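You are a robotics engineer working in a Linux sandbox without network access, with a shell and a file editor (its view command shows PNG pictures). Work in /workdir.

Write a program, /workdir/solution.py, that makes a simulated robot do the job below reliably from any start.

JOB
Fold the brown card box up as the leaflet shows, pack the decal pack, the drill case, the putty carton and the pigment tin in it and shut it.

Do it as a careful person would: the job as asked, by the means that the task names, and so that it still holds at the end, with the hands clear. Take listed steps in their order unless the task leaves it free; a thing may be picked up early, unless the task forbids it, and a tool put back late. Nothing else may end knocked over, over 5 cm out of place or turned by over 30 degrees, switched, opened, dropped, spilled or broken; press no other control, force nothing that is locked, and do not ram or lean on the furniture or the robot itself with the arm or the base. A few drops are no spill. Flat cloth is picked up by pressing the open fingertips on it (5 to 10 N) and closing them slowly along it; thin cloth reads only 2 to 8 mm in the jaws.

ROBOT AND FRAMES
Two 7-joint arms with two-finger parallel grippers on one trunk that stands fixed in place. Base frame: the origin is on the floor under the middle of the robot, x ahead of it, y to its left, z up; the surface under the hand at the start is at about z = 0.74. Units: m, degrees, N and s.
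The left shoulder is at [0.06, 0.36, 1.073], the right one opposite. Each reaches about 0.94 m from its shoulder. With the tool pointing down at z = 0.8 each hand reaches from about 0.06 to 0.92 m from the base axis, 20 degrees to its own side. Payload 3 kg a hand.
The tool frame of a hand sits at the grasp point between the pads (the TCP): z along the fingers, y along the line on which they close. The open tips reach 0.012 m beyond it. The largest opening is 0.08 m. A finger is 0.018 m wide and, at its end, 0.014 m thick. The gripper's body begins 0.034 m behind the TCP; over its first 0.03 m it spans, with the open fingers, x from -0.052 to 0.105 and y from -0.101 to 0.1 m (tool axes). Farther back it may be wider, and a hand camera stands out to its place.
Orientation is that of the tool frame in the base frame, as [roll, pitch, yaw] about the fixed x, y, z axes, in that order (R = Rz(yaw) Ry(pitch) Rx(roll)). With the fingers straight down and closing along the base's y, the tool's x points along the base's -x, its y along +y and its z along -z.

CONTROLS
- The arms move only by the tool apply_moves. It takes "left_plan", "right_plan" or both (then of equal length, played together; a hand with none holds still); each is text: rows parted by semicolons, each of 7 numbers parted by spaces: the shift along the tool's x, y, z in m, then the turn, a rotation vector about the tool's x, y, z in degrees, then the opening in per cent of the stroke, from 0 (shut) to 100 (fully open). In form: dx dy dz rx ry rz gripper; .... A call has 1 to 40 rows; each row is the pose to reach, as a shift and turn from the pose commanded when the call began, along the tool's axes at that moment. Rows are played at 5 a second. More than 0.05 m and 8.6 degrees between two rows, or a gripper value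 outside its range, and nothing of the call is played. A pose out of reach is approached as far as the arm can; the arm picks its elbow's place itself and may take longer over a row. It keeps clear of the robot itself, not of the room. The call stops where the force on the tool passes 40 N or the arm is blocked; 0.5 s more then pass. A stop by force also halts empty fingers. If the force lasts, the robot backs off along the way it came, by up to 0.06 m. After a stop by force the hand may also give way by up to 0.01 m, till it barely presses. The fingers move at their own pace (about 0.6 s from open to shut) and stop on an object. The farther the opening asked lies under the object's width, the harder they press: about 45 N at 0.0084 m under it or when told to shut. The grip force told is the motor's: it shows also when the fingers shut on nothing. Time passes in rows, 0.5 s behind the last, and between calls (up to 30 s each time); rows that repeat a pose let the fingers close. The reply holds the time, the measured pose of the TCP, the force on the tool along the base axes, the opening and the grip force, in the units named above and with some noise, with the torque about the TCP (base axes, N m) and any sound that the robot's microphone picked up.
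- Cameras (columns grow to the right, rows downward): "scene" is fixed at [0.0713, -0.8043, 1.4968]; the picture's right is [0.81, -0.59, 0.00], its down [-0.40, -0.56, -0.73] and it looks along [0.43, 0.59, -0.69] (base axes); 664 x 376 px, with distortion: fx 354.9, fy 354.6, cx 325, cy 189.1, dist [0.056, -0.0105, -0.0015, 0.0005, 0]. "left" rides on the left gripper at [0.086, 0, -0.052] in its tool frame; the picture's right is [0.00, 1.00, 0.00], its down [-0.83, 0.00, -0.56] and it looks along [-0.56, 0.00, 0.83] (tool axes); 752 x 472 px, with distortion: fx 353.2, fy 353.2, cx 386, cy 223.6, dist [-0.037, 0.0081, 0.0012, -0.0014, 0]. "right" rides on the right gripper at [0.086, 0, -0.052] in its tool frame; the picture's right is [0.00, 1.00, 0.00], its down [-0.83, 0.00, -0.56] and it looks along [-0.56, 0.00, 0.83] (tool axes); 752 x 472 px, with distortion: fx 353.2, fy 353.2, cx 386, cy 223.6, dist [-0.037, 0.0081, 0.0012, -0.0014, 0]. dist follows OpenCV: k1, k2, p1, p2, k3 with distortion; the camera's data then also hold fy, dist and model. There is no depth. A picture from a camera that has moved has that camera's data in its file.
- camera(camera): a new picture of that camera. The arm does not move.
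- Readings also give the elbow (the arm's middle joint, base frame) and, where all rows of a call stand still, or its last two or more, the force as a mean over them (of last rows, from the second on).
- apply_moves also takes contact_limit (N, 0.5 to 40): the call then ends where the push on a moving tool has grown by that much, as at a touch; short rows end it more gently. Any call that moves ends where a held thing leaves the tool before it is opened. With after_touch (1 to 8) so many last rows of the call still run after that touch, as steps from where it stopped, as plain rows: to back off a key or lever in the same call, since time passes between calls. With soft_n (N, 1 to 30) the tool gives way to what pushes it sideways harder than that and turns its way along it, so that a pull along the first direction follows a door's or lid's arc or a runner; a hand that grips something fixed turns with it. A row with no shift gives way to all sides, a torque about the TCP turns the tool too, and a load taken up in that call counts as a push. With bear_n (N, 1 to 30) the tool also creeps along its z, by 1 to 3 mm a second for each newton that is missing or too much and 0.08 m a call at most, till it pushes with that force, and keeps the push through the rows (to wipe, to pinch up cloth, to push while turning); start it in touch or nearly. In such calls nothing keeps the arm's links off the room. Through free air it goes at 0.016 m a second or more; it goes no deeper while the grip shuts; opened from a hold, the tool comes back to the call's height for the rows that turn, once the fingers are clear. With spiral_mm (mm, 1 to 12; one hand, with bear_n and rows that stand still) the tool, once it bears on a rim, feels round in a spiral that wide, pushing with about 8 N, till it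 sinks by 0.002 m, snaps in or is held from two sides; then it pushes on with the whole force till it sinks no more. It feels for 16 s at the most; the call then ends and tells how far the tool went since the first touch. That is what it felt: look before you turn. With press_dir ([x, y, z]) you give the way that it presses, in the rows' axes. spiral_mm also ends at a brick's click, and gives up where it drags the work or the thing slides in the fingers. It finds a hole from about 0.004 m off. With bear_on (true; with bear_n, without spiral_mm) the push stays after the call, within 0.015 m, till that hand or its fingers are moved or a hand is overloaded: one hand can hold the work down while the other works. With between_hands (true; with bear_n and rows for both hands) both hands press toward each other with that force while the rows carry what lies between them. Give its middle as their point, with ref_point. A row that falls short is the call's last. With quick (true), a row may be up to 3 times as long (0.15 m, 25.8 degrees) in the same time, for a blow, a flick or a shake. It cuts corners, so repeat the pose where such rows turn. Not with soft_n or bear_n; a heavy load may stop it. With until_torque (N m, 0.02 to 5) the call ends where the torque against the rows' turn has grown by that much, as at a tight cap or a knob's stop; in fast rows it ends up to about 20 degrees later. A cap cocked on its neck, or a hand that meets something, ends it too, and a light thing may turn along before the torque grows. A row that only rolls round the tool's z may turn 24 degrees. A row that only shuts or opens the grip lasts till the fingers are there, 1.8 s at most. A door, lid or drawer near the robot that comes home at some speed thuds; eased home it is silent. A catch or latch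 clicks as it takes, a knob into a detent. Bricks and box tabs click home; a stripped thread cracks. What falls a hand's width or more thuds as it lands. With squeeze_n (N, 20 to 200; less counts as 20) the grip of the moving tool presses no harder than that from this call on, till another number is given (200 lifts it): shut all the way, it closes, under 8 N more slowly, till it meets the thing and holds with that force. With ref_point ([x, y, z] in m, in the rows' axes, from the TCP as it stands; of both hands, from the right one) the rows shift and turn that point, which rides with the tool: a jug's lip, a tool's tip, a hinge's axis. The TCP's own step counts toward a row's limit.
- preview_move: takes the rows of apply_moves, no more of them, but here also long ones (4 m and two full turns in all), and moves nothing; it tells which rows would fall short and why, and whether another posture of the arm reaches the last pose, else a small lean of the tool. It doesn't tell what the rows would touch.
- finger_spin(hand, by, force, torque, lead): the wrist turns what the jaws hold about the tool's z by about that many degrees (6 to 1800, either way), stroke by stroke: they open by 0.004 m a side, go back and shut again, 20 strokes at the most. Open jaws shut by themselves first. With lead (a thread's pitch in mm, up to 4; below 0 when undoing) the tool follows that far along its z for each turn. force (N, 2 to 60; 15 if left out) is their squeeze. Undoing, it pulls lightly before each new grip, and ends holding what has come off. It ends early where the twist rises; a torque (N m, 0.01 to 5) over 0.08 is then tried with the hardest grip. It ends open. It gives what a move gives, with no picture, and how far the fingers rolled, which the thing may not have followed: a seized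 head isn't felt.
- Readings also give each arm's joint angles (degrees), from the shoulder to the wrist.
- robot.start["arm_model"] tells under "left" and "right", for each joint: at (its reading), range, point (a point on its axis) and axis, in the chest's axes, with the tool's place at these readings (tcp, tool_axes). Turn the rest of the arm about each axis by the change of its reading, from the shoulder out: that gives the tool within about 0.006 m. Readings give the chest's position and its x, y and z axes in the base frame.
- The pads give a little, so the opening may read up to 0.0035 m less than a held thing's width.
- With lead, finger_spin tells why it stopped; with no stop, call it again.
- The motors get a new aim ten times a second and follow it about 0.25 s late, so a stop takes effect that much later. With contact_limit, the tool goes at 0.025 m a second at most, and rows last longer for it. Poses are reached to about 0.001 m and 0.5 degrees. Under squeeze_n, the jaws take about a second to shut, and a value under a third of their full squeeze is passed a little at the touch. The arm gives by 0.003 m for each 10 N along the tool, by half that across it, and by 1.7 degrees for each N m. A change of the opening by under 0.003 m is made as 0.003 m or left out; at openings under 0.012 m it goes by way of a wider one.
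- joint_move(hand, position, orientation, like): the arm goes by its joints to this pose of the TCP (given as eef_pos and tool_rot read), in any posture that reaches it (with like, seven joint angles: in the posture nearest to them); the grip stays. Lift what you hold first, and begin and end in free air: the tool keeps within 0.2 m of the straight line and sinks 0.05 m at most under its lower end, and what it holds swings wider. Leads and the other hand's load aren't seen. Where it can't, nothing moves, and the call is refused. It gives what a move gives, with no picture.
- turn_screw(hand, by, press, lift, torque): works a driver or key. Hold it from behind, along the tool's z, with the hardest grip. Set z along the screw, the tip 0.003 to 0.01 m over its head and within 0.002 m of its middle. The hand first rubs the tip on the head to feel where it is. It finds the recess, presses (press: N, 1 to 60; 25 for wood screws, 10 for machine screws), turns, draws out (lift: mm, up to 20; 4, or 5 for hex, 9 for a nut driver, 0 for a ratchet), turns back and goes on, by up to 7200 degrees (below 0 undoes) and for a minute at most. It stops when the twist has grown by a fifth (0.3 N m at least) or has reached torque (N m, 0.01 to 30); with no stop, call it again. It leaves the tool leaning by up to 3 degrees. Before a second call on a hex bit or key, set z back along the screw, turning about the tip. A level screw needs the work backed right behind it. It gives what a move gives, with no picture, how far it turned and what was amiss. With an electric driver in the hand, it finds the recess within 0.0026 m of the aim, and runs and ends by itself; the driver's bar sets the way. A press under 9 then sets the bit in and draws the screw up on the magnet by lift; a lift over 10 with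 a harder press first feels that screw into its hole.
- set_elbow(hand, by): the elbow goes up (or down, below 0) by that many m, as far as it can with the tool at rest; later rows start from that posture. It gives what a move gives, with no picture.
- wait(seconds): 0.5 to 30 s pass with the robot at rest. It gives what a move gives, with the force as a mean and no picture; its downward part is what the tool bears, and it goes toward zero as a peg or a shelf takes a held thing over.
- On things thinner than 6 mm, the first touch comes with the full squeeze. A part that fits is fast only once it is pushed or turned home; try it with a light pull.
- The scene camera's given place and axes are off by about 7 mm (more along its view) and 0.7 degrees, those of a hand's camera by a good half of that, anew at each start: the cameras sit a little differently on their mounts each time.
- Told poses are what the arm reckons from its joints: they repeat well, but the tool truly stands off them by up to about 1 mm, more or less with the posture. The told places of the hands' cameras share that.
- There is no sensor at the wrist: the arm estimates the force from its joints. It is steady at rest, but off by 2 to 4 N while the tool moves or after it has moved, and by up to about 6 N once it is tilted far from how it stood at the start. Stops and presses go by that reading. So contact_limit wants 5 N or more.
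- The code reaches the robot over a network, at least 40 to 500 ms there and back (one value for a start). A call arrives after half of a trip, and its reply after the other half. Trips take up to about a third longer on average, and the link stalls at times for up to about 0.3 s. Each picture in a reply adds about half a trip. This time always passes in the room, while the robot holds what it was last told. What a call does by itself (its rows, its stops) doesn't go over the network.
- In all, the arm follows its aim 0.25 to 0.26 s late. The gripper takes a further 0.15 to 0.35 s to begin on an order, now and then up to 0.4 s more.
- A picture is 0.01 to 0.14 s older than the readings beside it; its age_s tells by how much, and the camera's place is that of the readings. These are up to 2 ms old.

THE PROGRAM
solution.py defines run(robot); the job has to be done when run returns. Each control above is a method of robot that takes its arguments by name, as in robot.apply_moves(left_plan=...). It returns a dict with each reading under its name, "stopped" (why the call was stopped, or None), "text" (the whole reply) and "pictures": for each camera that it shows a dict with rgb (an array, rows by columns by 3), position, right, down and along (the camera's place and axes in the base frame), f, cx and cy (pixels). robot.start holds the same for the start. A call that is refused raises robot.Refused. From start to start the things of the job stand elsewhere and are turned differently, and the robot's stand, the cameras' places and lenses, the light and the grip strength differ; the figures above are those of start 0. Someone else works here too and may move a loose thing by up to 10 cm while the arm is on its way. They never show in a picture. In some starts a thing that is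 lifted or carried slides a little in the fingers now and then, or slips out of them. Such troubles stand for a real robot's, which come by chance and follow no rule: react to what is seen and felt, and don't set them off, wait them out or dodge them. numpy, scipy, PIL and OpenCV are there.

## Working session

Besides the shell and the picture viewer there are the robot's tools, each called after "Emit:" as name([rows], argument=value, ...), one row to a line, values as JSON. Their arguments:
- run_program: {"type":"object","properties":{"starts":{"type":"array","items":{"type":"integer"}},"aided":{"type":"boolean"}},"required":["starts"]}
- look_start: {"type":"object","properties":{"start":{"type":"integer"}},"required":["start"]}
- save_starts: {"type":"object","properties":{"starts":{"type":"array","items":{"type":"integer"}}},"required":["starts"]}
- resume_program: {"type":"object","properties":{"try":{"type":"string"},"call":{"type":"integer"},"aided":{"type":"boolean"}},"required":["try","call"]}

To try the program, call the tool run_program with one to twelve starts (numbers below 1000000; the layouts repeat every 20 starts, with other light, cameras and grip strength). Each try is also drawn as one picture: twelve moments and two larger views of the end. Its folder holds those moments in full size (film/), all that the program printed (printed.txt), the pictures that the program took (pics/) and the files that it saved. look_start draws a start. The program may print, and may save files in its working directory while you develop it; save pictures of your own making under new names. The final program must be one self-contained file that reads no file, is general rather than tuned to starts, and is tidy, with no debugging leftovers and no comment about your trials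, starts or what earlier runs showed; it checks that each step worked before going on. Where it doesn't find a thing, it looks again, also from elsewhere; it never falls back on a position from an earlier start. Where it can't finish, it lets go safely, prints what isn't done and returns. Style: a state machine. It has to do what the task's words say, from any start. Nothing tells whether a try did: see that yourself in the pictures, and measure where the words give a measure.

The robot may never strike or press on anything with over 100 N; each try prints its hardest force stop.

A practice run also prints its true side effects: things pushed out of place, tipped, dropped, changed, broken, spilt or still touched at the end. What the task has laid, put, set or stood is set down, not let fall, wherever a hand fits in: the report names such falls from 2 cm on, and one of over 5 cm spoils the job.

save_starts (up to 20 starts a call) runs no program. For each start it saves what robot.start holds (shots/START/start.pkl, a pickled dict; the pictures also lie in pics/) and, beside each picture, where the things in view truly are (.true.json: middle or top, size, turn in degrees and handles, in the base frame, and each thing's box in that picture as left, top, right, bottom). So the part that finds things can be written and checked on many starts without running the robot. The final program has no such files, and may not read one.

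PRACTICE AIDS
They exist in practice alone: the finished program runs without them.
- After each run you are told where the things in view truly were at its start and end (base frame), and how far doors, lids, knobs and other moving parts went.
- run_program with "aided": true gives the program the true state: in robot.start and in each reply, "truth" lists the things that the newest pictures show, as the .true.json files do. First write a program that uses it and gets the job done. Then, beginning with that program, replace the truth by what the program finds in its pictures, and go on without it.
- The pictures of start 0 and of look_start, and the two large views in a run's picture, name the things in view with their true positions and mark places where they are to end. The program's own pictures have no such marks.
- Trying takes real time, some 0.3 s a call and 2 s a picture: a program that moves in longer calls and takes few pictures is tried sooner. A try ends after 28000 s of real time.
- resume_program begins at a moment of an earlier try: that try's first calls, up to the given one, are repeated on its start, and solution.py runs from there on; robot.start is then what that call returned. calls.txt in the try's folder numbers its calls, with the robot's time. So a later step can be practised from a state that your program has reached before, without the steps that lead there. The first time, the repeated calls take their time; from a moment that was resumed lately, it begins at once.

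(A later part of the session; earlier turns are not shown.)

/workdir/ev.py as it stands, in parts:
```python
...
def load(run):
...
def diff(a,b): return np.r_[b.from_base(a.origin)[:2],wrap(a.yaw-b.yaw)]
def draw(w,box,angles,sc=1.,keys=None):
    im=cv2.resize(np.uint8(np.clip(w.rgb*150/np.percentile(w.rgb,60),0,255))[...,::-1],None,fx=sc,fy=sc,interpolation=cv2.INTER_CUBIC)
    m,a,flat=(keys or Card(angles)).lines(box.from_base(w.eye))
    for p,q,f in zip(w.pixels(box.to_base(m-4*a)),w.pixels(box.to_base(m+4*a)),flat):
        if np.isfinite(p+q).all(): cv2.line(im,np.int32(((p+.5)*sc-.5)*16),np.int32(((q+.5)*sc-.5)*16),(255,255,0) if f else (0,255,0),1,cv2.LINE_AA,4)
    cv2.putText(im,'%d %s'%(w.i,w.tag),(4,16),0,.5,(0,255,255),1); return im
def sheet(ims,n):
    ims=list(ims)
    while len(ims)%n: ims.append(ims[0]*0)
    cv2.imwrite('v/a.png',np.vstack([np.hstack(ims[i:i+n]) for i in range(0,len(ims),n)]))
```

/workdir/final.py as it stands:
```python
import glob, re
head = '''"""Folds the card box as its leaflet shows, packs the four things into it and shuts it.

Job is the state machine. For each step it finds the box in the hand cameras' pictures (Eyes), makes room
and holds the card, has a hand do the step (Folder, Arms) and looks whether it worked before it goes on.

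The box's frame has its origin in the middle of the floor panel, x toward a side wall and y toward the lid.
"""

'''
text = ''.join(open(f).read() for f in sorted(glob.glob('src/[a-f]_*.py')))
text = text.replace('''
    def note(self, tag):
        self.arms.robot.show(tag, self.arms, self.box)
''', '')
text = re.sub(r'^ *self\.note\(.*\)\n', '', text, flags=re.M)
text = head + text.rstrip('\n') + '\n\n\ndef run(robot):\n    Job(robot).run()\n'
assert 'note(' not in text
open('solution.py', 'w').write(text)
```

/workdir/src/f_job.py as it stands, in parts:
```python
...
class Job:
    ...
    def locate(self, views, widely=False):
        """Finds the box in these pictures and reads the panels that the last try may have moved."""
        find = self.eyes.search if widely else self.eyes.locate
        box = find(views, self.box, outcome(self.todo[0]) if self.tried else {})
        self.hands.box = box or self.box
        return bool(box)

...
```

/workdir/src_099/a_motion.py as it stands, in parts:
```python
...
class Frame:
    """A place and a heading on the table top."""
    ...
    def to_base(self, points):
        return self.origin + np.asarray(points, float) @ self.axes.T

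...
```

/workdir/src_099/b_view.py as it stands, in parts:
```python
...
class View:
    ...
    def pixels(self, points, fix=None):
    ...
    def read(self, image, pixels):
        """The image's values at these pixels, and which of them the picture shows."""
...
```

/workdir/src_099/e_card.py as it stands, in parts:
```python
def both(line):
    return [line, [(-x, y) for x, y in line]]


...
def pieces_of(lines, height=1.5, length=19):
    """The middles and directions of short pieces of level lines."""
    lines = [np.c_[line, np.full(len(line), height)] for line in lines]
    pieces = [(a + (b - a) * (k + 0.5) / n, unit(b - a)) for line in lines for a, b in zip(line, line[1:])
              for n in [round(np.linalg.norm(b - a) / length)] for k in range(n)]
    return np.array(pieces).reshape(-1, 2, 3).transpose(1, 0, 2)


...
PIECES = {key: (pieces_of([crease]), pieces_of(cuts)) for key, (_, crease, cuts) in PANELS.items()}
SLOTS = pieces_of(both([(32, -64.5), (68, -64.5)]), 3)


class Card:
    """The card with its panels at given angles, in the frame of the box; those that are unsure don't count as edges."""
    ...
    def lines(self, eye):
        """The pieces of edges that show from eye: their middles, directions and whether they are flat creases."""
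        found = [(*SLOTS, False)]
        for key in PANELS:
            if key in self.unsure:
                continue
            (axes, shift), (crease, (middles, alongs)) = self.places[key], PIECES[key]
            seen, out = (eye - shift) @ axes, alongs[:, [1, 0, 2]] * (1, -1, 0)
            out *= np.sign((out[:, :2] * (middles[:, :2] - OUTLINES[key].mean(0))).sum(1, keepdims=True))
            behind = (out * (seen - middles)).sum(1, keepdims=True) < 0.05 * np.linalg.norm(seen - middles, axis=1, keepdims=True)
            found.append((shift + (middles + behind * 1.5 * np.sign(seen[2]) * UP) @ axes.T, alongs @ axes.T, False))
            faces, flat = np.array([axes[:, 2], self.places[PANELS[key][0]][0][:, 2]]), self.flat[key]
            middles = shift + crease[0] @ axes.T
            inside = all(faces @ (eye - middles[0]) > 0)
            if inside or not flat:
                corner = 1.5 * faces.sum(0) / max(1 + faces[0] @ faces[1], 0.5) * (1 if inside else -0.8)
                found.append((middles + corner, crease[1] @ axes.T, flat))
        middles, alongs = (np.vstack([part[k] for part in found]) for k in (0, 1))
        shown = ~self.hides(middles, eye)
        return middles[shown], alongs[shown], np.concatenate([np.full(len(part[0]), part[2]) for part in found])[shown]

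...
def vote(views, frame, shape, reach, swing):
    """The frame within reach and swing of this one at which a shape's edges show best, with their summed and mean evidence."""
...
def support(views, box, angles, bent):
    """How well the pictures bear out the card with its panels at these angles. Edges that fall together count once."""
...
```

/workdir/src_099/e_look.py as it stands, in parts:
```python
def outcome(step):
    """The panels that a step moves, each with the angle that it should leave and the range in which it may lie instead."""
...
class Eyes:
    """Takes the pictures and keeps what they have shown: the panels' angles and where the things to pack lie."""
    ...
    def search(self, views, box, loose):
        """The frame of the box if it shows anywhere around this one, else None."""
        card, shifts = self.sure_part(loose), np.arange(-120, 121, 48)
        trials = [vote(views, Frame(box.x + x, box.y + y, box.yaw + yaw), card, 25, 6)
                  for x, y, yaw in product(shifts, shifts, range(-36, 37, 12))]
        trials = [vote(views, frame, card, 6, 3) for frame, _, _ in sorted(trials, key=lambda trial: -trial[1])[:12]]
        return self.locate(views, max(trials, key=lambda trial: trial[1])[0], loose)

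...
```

Emit:
resume_program(try="runs/100_start124", call=277, aided=true)

```text
start 124: the program ran to its end; ended at 613 s after 10 calls; force stops 2, the hardest at 40 N; side effects: none; picture: runs/102_start124/film.png
truly, at the start (base frame, m): brown card box middle [0.448, -0.187, 0.741], turned 165.0 degrees; decal pack middle [0.62, 0.138, 0.756], turned -90.0 degrees; brown card box inside top [0.447, -0.189, 0.743], turned 165.0 degrees; drill case middle [0.559, 0.093, 0.756], turned -81.0 degrees; putty carton middle [0.689, 0.133, 0.757], turned -83.0 degrees; pigment tin middle [0.5, 0.154, 0.757], turned -86.0 degrees; box leaflet middle [0.779, -0.271, 0.873], turned -77.0 degrees; brown card box left back ear middle [0.537, -0.311, 0.741], turned to 0.0 degrees (shut 90.0, open 0.0); brown card box left side middle [0.562, -0.217, 0.741], turned to -0.0 degrees (shut 90.0, open 0.0); brown card box left lid wing middle [0.502, -0.402, 0.741], turned to 0.0 degrees (shut 90.0, open 0.0); brown card box back wall middle [0.423, -0.282, 0.741], turned to -0.0 degrees (shut 90.0, open 0.0); brown card box lid middle [0.399, -0.372, 0.741], turned to -0.0 degrees (shut 90.0, open 0.0); folded blue t-shirt middle [0.737, 0.391, 0.771], turned -89.0 degrees; brown card box left front ear middle [0.587, -0.123, 0.741], turned to -0.0 degrees (shut 90.0, open 0.0); supplies board middle [0.597, 0.126, 0.744], turned -86.0 degrees; folded blue t-shirt middle [0.747, 0.395, 0.75], turned -91.0 degrees
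truly, at the end (base frame, m): brown card box middle [0.485, -0.163, 0.741], turned -179.0 degrees; brown card box wall top middle [0.484, -0.095, 0.794], turned to 91.4 degrees (shut 90.0, open 0.0); brown card box front wall middle [0.484, -0.092, 0.768], turned to 89.5 degrees (shut 90.0, open 0.0); brown card box inner wall middle [0.484, -0.099, 0.768], turned to 88.3 degrees (shut 90.0, open 0.0); brown card box right front ear middle [0.422, -0.096, 0.768], turned to 89.6 degrees (shut 90.0, open 0.0); supplies board middle [0.597, 0.126, 0.744], turned -86.0 degrees; brown card box lid middle [0.485, -0.17, 0.791], turned to 94.0 degrees (shut 90.0, open 0.0); brown card box left lid wing middle [0.569, -0.166, 0.772], turned to 99.0 degrees (shut 90.0, open 0.0); brown card box right lid wing middle [0.401, -0.169, 0.771], turned to 98.9 degrees (shut 90.0, open 0.0); brown card box left side middle [0.577, -0.162, 0.768], turned to 89.6 degrees (shut 90.0, open 0.0); brown card box right side middle [0.393, -0.165, 0.768], turned to 89.6 degrees (shut 90.0, open 0.0); brown card box back wall middle [0.486, -0.236, 0.768], turned to 88.7 degrees (shut 90.0, open 0.0); brown card box right back ear middle [0.424, -0.233, 0.768], turned to 89.5 degrees (shut 90.0, open 0.0); box leaflet middle [0.779, -0.271, 0.873], turned -77.0 degrees
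truly, parts that move: brown card box left back ear turns from 90 (shut) to 0 (open) degrees: 0 at the start, -29.5 to 164.4 on the way, 89.5 at the end; brown card box left side turns from 90 (shut) to 0 (open) degrees: -0 at the start, -0 to 148.9 on the way, 89.6 at the end; brown card box left lid wing turns from 90 (shut) to 0 (open) degrees: 0 at the start, 0 to 172 on the way, 99 at the end; brown card box back wall turns from 90 (shut) to 0 (open) degrees: -0 at the start, -7.5 to 90.6 on the way, 88.7 at the end; brown card box lid turns from 90 (shut) to 0 (open) degrees: -0 at the start, -1.4 to 94 on the way, 94 at the end; brown card box left front ear turns from 90 (shut) to 0 (open) degrees: -0 at the start, -29.1 to 163.9 on the way, 89.6 at the end; brown card box lid flap turns from 90 (shut) to 0 (open) degrees: 0 at the start, 0 to 104.1 on the way, 85.3 at the end; brown card box right front ear turns from 90 (shut) to 0 (open) degrees: -0 at the start, -43.3 to 163.3 on the way, 89.6 at the end
```

```bash
cd /workdir && cat > t42.py <<'E'
from ev import *
ref=load('100_start124')[-1]; fixes=ref.p['fixes']
v=pickle.load(open('runs/102_start124/views.pkl','rb'))
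for p in v: p['fixes']=fixes
pickle.dump(v,open('runs/102_start124/views2.pkl','wb'))
import os; os.makedirs('runs/x102',exist_ok=True); pickle.dump(v,open('runs/x102/views.pkl','wb'))
vs=load('x102')[-4:]; A=ref.angles; box=ref.true; loose=outcome(('lid press',0))
for w in vs:
    print(np.round([support([w],box,A|{('lid',0):a},loose) for a in (72,76,80,82,84,86,88,91,94)],1), vote([w],box,Card(A),4,1.5)[1:])
print(vote([load('100_start124')[-2]],box,Card(A),4,1.5)[1:])
sheet([draw(w,box,A)[60:420,100:652] for w in vs],2)
E
python3 t42.py
```

```text
[-1.3 -3.3 -2.4 -3.2 -3.3 -1.1 -0.8 -1.4 -1.2] (np.float64(6.362035274505615), np.float64(0.09940680116415024))
[-0.7 -1.4 -2.5 -1.7 -0.9 -3.9 -1.9 -0.6 -0.8] (np.float64(7.3745527267456055), np.float64(0.10687757574993631))
[-0.3 -1.5 -0.3 -3.7 -1.3 -0.8 -3.7 -0.4 -1. ] (np.float64(7.206996917724609), np.float64(0.10444923069166101))
[-0.4 -1.7 -1.4 -4.  -0.9 -1.8 -4.1 -0.7 -1.2] (np.float64(8.015990257263184), np.float64(0.11451414653233119))
(np.float64(11.111019134521484), np.float64(0.14244896326309595))
```

View /workdir/v/a.png

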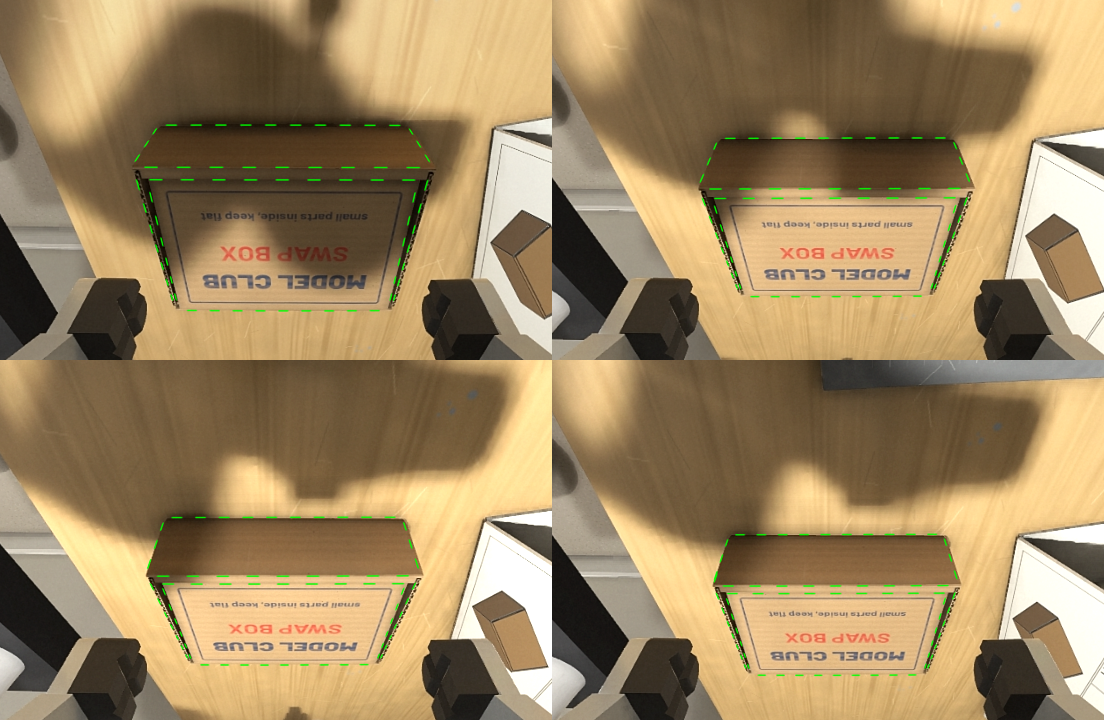

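```bash
cd /workdir && cat > t43.py <<'E'
from ev import *
ims=[]
for run in sorted(glob.glob('runs/100_start*'))+sorted(glob.glob('runs/093_start*')):
    try: w=load(run[5:])[-2]
    except Exception as e: continue
    if w.angles['lid',0]<90: continue
    axes,shift=Card(w.angles).places['lid',0]
    xs,ys=np.meshgrid(np.arange(-95,95.1,.5),np.arange(120,265.1,.5))
    P=np.c_[xs.ravel(),ys.ravel(),0*xs.ravel()]@axes.T+shift
    px=w.pixels(w.true.to_base(P)).reshape(*xs.shape,2).astype(np.float32)
    im=cv2.remap(np.float32(w.rgb),px[...,0],px[...,1],cv2.INTER_LINEAR)
    g=np.log(im.mean(2)+1)
    r=g[:,150:230].mean(1); r=r-gaussian_filter1d(r,6); c=g[60:230].mean(0); c=c-gaussian_filter1d(c,6)
    print(run[5:],'y',120+.5*(16+r[16:50].argmin()),120+.5*(236+r[236:266].argmin()),'x',-95+.5*(24+c[24:60].argmin()),-95+.5*(320+c[320:356].argmin()))
    ims.append(cv2.resize(np.uint8(np.clip(im*130/np.median(im),0,255))[...,::-1],None,fx=.6,fy=.6))
sheet(ims,5)
E
python3 t43.py
```

```text
100_start121 y 128.0 249.5 x -77.5 77.0
100_start124 y 134.0 246.5 x -79.0 76.5
100_start127 y 134.5 247.5 x -77.0 78.5
100_start129 y 135.5 248.5 x -78.5 76.0
100_start130 y 135.0 247.5 x -76.5 78.0
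100_start132 y 135.5 248.5 x -78.0 77.0
100_start135 y 136.0 248.5 x -78.0 77.0
100_start143 y 135.0 247.5 x -77.0 77.5
093_start102 y 135.0 247.5 x -77.0 78.0
093_start108 y 128.5 248.5 x -78.0 76.5
093_start117 y 136.5 249.0 x -78.0 77.5
093_start118 y 134.5 247.5 x -78.0 77.5
093_start119 y 135.0 247.0 x -76.5 77.5
093_start126 y 135.5 248.0 x -77.0 78.0
```

View /workdir/v/a.png

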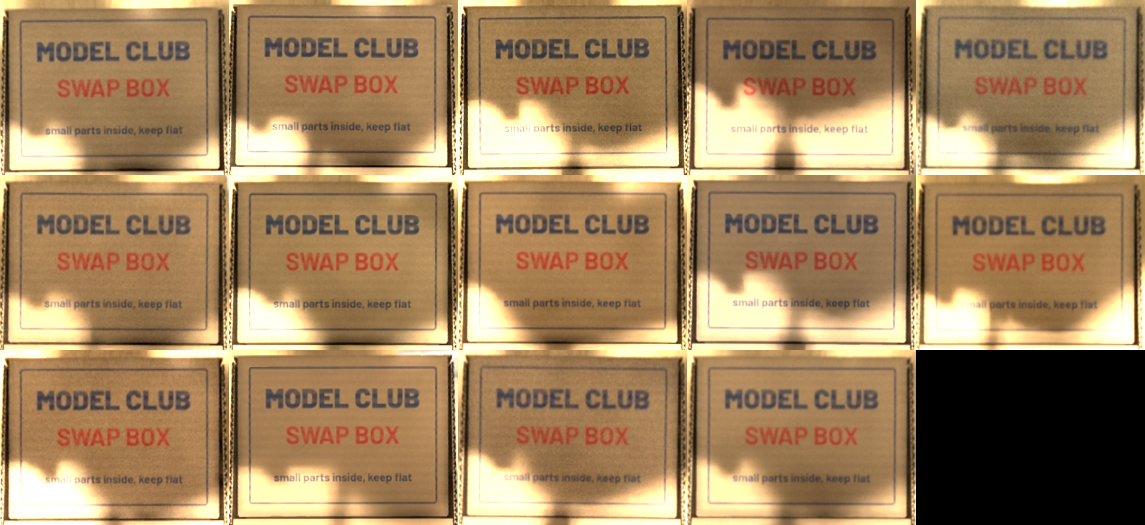

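```bash
cd /workdir && cp -r src src_102 && python3 - <<'E'
s=open('src/e_card.py').read()
s=s.replace('''SLOTS = pieces_of(both([(32, -64.5), (68, -64.5)]), 3)
''','''SLOTS = pieces_of(both([(32, -64.5), (68, -64.5)]), 3)
BORDER = pieces_of(both([(0, 135.3), (77.5, 135.3), (77.5, 248), (0, 248)]), 0)       # printed on the lid's outer face
''')
s=s.replace('''            faces, flat = np.array([axes[:, 2]''','''            if key == ("lid", 0) and seen[2] < 0:
                found.append((shift + BORDER[0] @ axes.T, BORDER[1] @ axes.T, False))
            faces, flat = np.array([axes[:, 2]''')
open('src/e_card.py','w').write(s)
E
cat > t44.py <<'E'
from ev import *
import types
full=BORDER
def loc(vs,step,tried):
    e=Eyes(None,None); e.groups=[0]*8; e.fixes=vs[0].fixes if hasattr(vs[0],'fixes') else e.fixes
    e.angles=dict(vs[0].angles)|({k:v[0] for k,v in outcome(step).items()} if tried else {})
    b=e.locate(vs,Frame(*vs[0].p['box']),outcome(step) if tried else {})
    if not b: return 'LOST'
    return '%s B%.0f L%.0f'%(diff(b,vs[0].true),e.angles['back wall',0],e.angles['lid',0])
import re
for run in sys.argv[1:]:
    vs=load(run); groups=[]
    for w in vs:
        if ('back wall',0) in (w.p['done'] or []) or 'back wall' in w.tag and w.p['tried']:
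            if groups and groups[-1][-1].p['state']['time_s']>w.p['state']['time_s']-1 and groups[-1][-1].p['cam']!=w.p['cam']: groups[-1].append(w)
            else: groups.append([w])
    for g in groups:
        if len(g)<2: continue
        step=eval(re.search(r"\(.*\)",g[0].tag).group(0)); out=[]
        for BORDER in (full[:,:0],full): out.append(loc(g,step,g[0].p['tried']))
        print(run[4:],step[0],'true B%.0f L%.0f'%(g[0].angles['back wall',0],g[0].angles['lid',0]),'|',*out,sep='  ')
E
for r in 100_start124 100_start121 100_start127 100_start129 100_start130 100_start143 093_start105 093_start123; do python3 t44.py $r > v/t44_$r.txt 2>&1 & done; wait; cat v/t44_*.txt | cut -c1-150 | awk '!seen[$1 $2 $3 $4 $5 $6]++'
```

```text
start105  back wall  true B91 L0  |  [ 0.2  0.7 -0.6] B40 L0  [ 0.2  0.7 -0.6] B40 L0
start105  putty carton  true B40 L0  |  LOST  LOST
start105  lid  true B79 L49  |  [1.2 0.2 0. ] B47 L53  [1.2 0.2 0. ] B47 L53
start105  lid  true B51 L49  |  [ 1.6 -0.2  0. ] B48 L53  [ 1.6 -0.2  0. ] B48 L53
start121  back wall  true B91 L0  |  [-0.3 -0.6 -0.2] B40 L0  [-0.3 -0.6 -0.2] B40 L0
start121  lid  true B88 L95  |  [ 2.  -0.4  0.7] B89 L91  [ 2.  -0.4  0.7] B89 L91
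start121  lid press  true B88 L95  |  [ 0.2 -1.4  0.3] B89 L94  [ 0.2 -1.4  0.3] B89 L94
start127  back wall  true B91 L0  |  [ 0.2 -0.4 -0.2] B39 L0  [ 0.2 -0.4 -0.2] B39 L0
start127  lid  true B89 L93  |  [-1.3 -0.6 -0.1] B89 L92  [-1.3 -0.6 -0.1] B89 L92
start127  lid  true B88 L94  |  [-1.4  0.4  0.1] B89 L91  [-1.4  0.4  0.1] B89 L91
start127  lid press  true B88 L95  |  [0.4 0.3 0.3] B88 L95  [0.4 0.3 0.3] B88 L95
start143  back wall  true B91 L0  |  [-0.1  0.9 -0.3] B40 L0  [-0.1  0.9 -0.3] B40 L0
start143  pigment tin  true B40 L0  |  [ 0.3  0.9 -0.2] B40 L0  [ 0.3  0.9 -0.2] B40 L0
start143  lid  true B88 L94  |  [ 0.8  0.6 -0.1] B89 L91  [ 0.8  0.6 -0.1] B89 L91
start143  lid press  true B88 L94  |  [ 0.8  0.4 -0.3] B89 L94  [ 0.8  0.4 -0.3] B89 L94bash: 20747 Killed                     python3 t44.py $r > v/t44_$r.txt 2>&1
```

```bash
cd /workdir && sed -i 's/^import types/import ev/; s/for BORDER in (full/for ev.BORDER in (full/' t44.py && rm v/t44_*; nproc; free -g | head -2; (for r in 100_start124 100_start121 100_start127 100_start129 100_start130 100_start143 093_start105 093_start123; do echo $r; done) | xargs -P 3 -I{} sh -c 'python3 t44.py {} > v/t44_{}.txt 2>&1'; cat v/t44_*.txt | cut -c1-150 | awk '!seen[$1 $2 $3 $4 $5 $6]++'
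```

```text
2
               total        used        free      shared  buff/cache   available
Mem:               3           0           3           0           0           3
start105  back wall  true B91 L0  |  [ 0.1  0.7 -0.4] B39 L0  [ 0.2  0.7 -0.6] B40 L0
start105  putty carton  true B40 L0  |  LOST  LOST
start105  lid  true B79 L49  |  [0.8 0.4 0.2] B28 L93  [1.2 0.2 0. ] B47 L53
start105  lid  true B51 L49  |  [ 1.4 -0.2  0.2] B49 L69  [ 1.6 -0.2  0. ] B48 L53
start123  back wall  true B91 L0  |  [ 0.4  0.8 -0.3] B40 L0  [ 0.4  0.7 -0.4] B41 L0
start123  lid  true B70 L41  |  [ 0.3  1.  -0.4] B47 L45  [ 0.3  0.9 -0.3] B47 L46
start123  lid  true B67 L43  |  [-0.2  1.3 -0.1] B28 L93  [ 0.5  1.1 -0.2] B47 L45
start123  lid  true B51 L43  |  [1.5 1.6 0.2] B49 L43  [1.6 1.6 0.4] B50 L43
start123  lid  true B50 L43  |  [1.2 1.1 0.1] B47 L45  [1.5 0.8 0.4] B47 L46
start121  back wall  true B91 L0  |  [-0.2 -0.4 -0. ] B39 L0  [-0.3 -0.6 -0.2] B40 L0
start121  lid  true B88 L95  |  [ 1.5 -0.1  0.3] B88 L95  [ 2.  -0.4  0.7] B89 L91
start121  lid press  true B88 L95  |  [ 3.5 -0.8  0.3] B84 L94  [ 0.2 -1.4  0.3] B89 L94
start124  back wall  true B91 L-0  |  [-1.7  0.8 -0.2] B39 L-0  [-1.6  0.6 -0.3] B39 L-0
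start124  lid  true B89 L93  |  [ 1.1  0.  -0.1] B88 L93  [-0.4 -0.2 -0.1] B88 L96
start124  lid press  true B89 L94  |  [ 2.   0.1 -0.1] B84 L94  [-1.2 -0.1 -0.3] B89 L94
start124  lid press  true B89 L95  |  [ 1.8  0.7 -0.2] B83 L94  [-1.3  0.4 -0.2] B88 L96
start127  back wall  true B91 L0  |  [ 0.1 -0.3 -0. ] B39 L0  [ 0.2 -0.4 -0.2] B39 L0
start127  lid  true B89 L93  |  [-2.7 -0.6 -0.1] B88 L94  [-1.3 -0.6 -0.1] B89 L92
start127  lid  true B88 L94  |  [-2.3  0.6  0.3] B88 L94  [-1.4  0.4  0.1] B89 L91
start127  lid press  true B88 L95  |  [-3.1  0.6  0.3] B83 L94  [0.4 0.3 0.3] B88 L95
start129  back wall  true B91 L0  |  [-1.5 -0.7 -0.5] B39 L0  [-1.6 -0.7 -0.6] B40 L0
start129  lid  true B88 L94  |  [-3.7 -0.5 -0.5] B88 L94  [-1.5 -0.2 -0.3] B88 L94
start129  lid press  true B88 L95  |  [-3.8  0.1 -0.4] B83 L94  [-2.1 -0.3 -0.4] B88 L95
start130  back wall  true B91 L0  |  [0.2 0.1 0.1] B39 L0  [0.1 0.4 0.1] B40 L0
start130  putty carton  true B40 L0  |  LOST  LOST
start130  lid  true B88 L94  |  [ 2.9  0.7 -0. ] B88 L92  [ 2.5  0.4 -0.2] B89 L91
start130  lid press  true B88 L95  |  [ 4.2  1.1 -0.3] B84 L94  [ 1.   0.5 -0.4] B89 L94
start143  back wall  true B91 L0  |  [ 0.   0.7 -0.2] B39 L0  [-0.1  0.9 -0.3] B40 L0
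start143  pigment tin  true B40 L0  |  [ 0.4  0.7 -0.4] B40 L0  [ 0.3  0.9 -0.2] B40 L0
start143  lid  true B88 L94  |  [ 1.4  0.9 -0.1] B88 L94  [ 0.8  0.6 -0.1] B89 L91
start143  lid press  true B88 L94  |  [ 3.4  1.2 -0.4] B83 L95  [ 0.8  0.4 -0.3] B89 L94
```

```bash
cd /workdir && python3 final.py && python3 lint.py solution.py | grep -v 'unused local\|in top'; awk 'length>140{print FILENAME":"FNR": "length}' solution.py; wc -l solution.py; python3 -c "import solution"; cp -r src src_103
```

```text
unused globals ['_', 'outline_of', 'run']
unread attrs []
longest line 142 lines 1700
solution.py:1025: 142
solution.py:1339: 141
1700 solution.py
```

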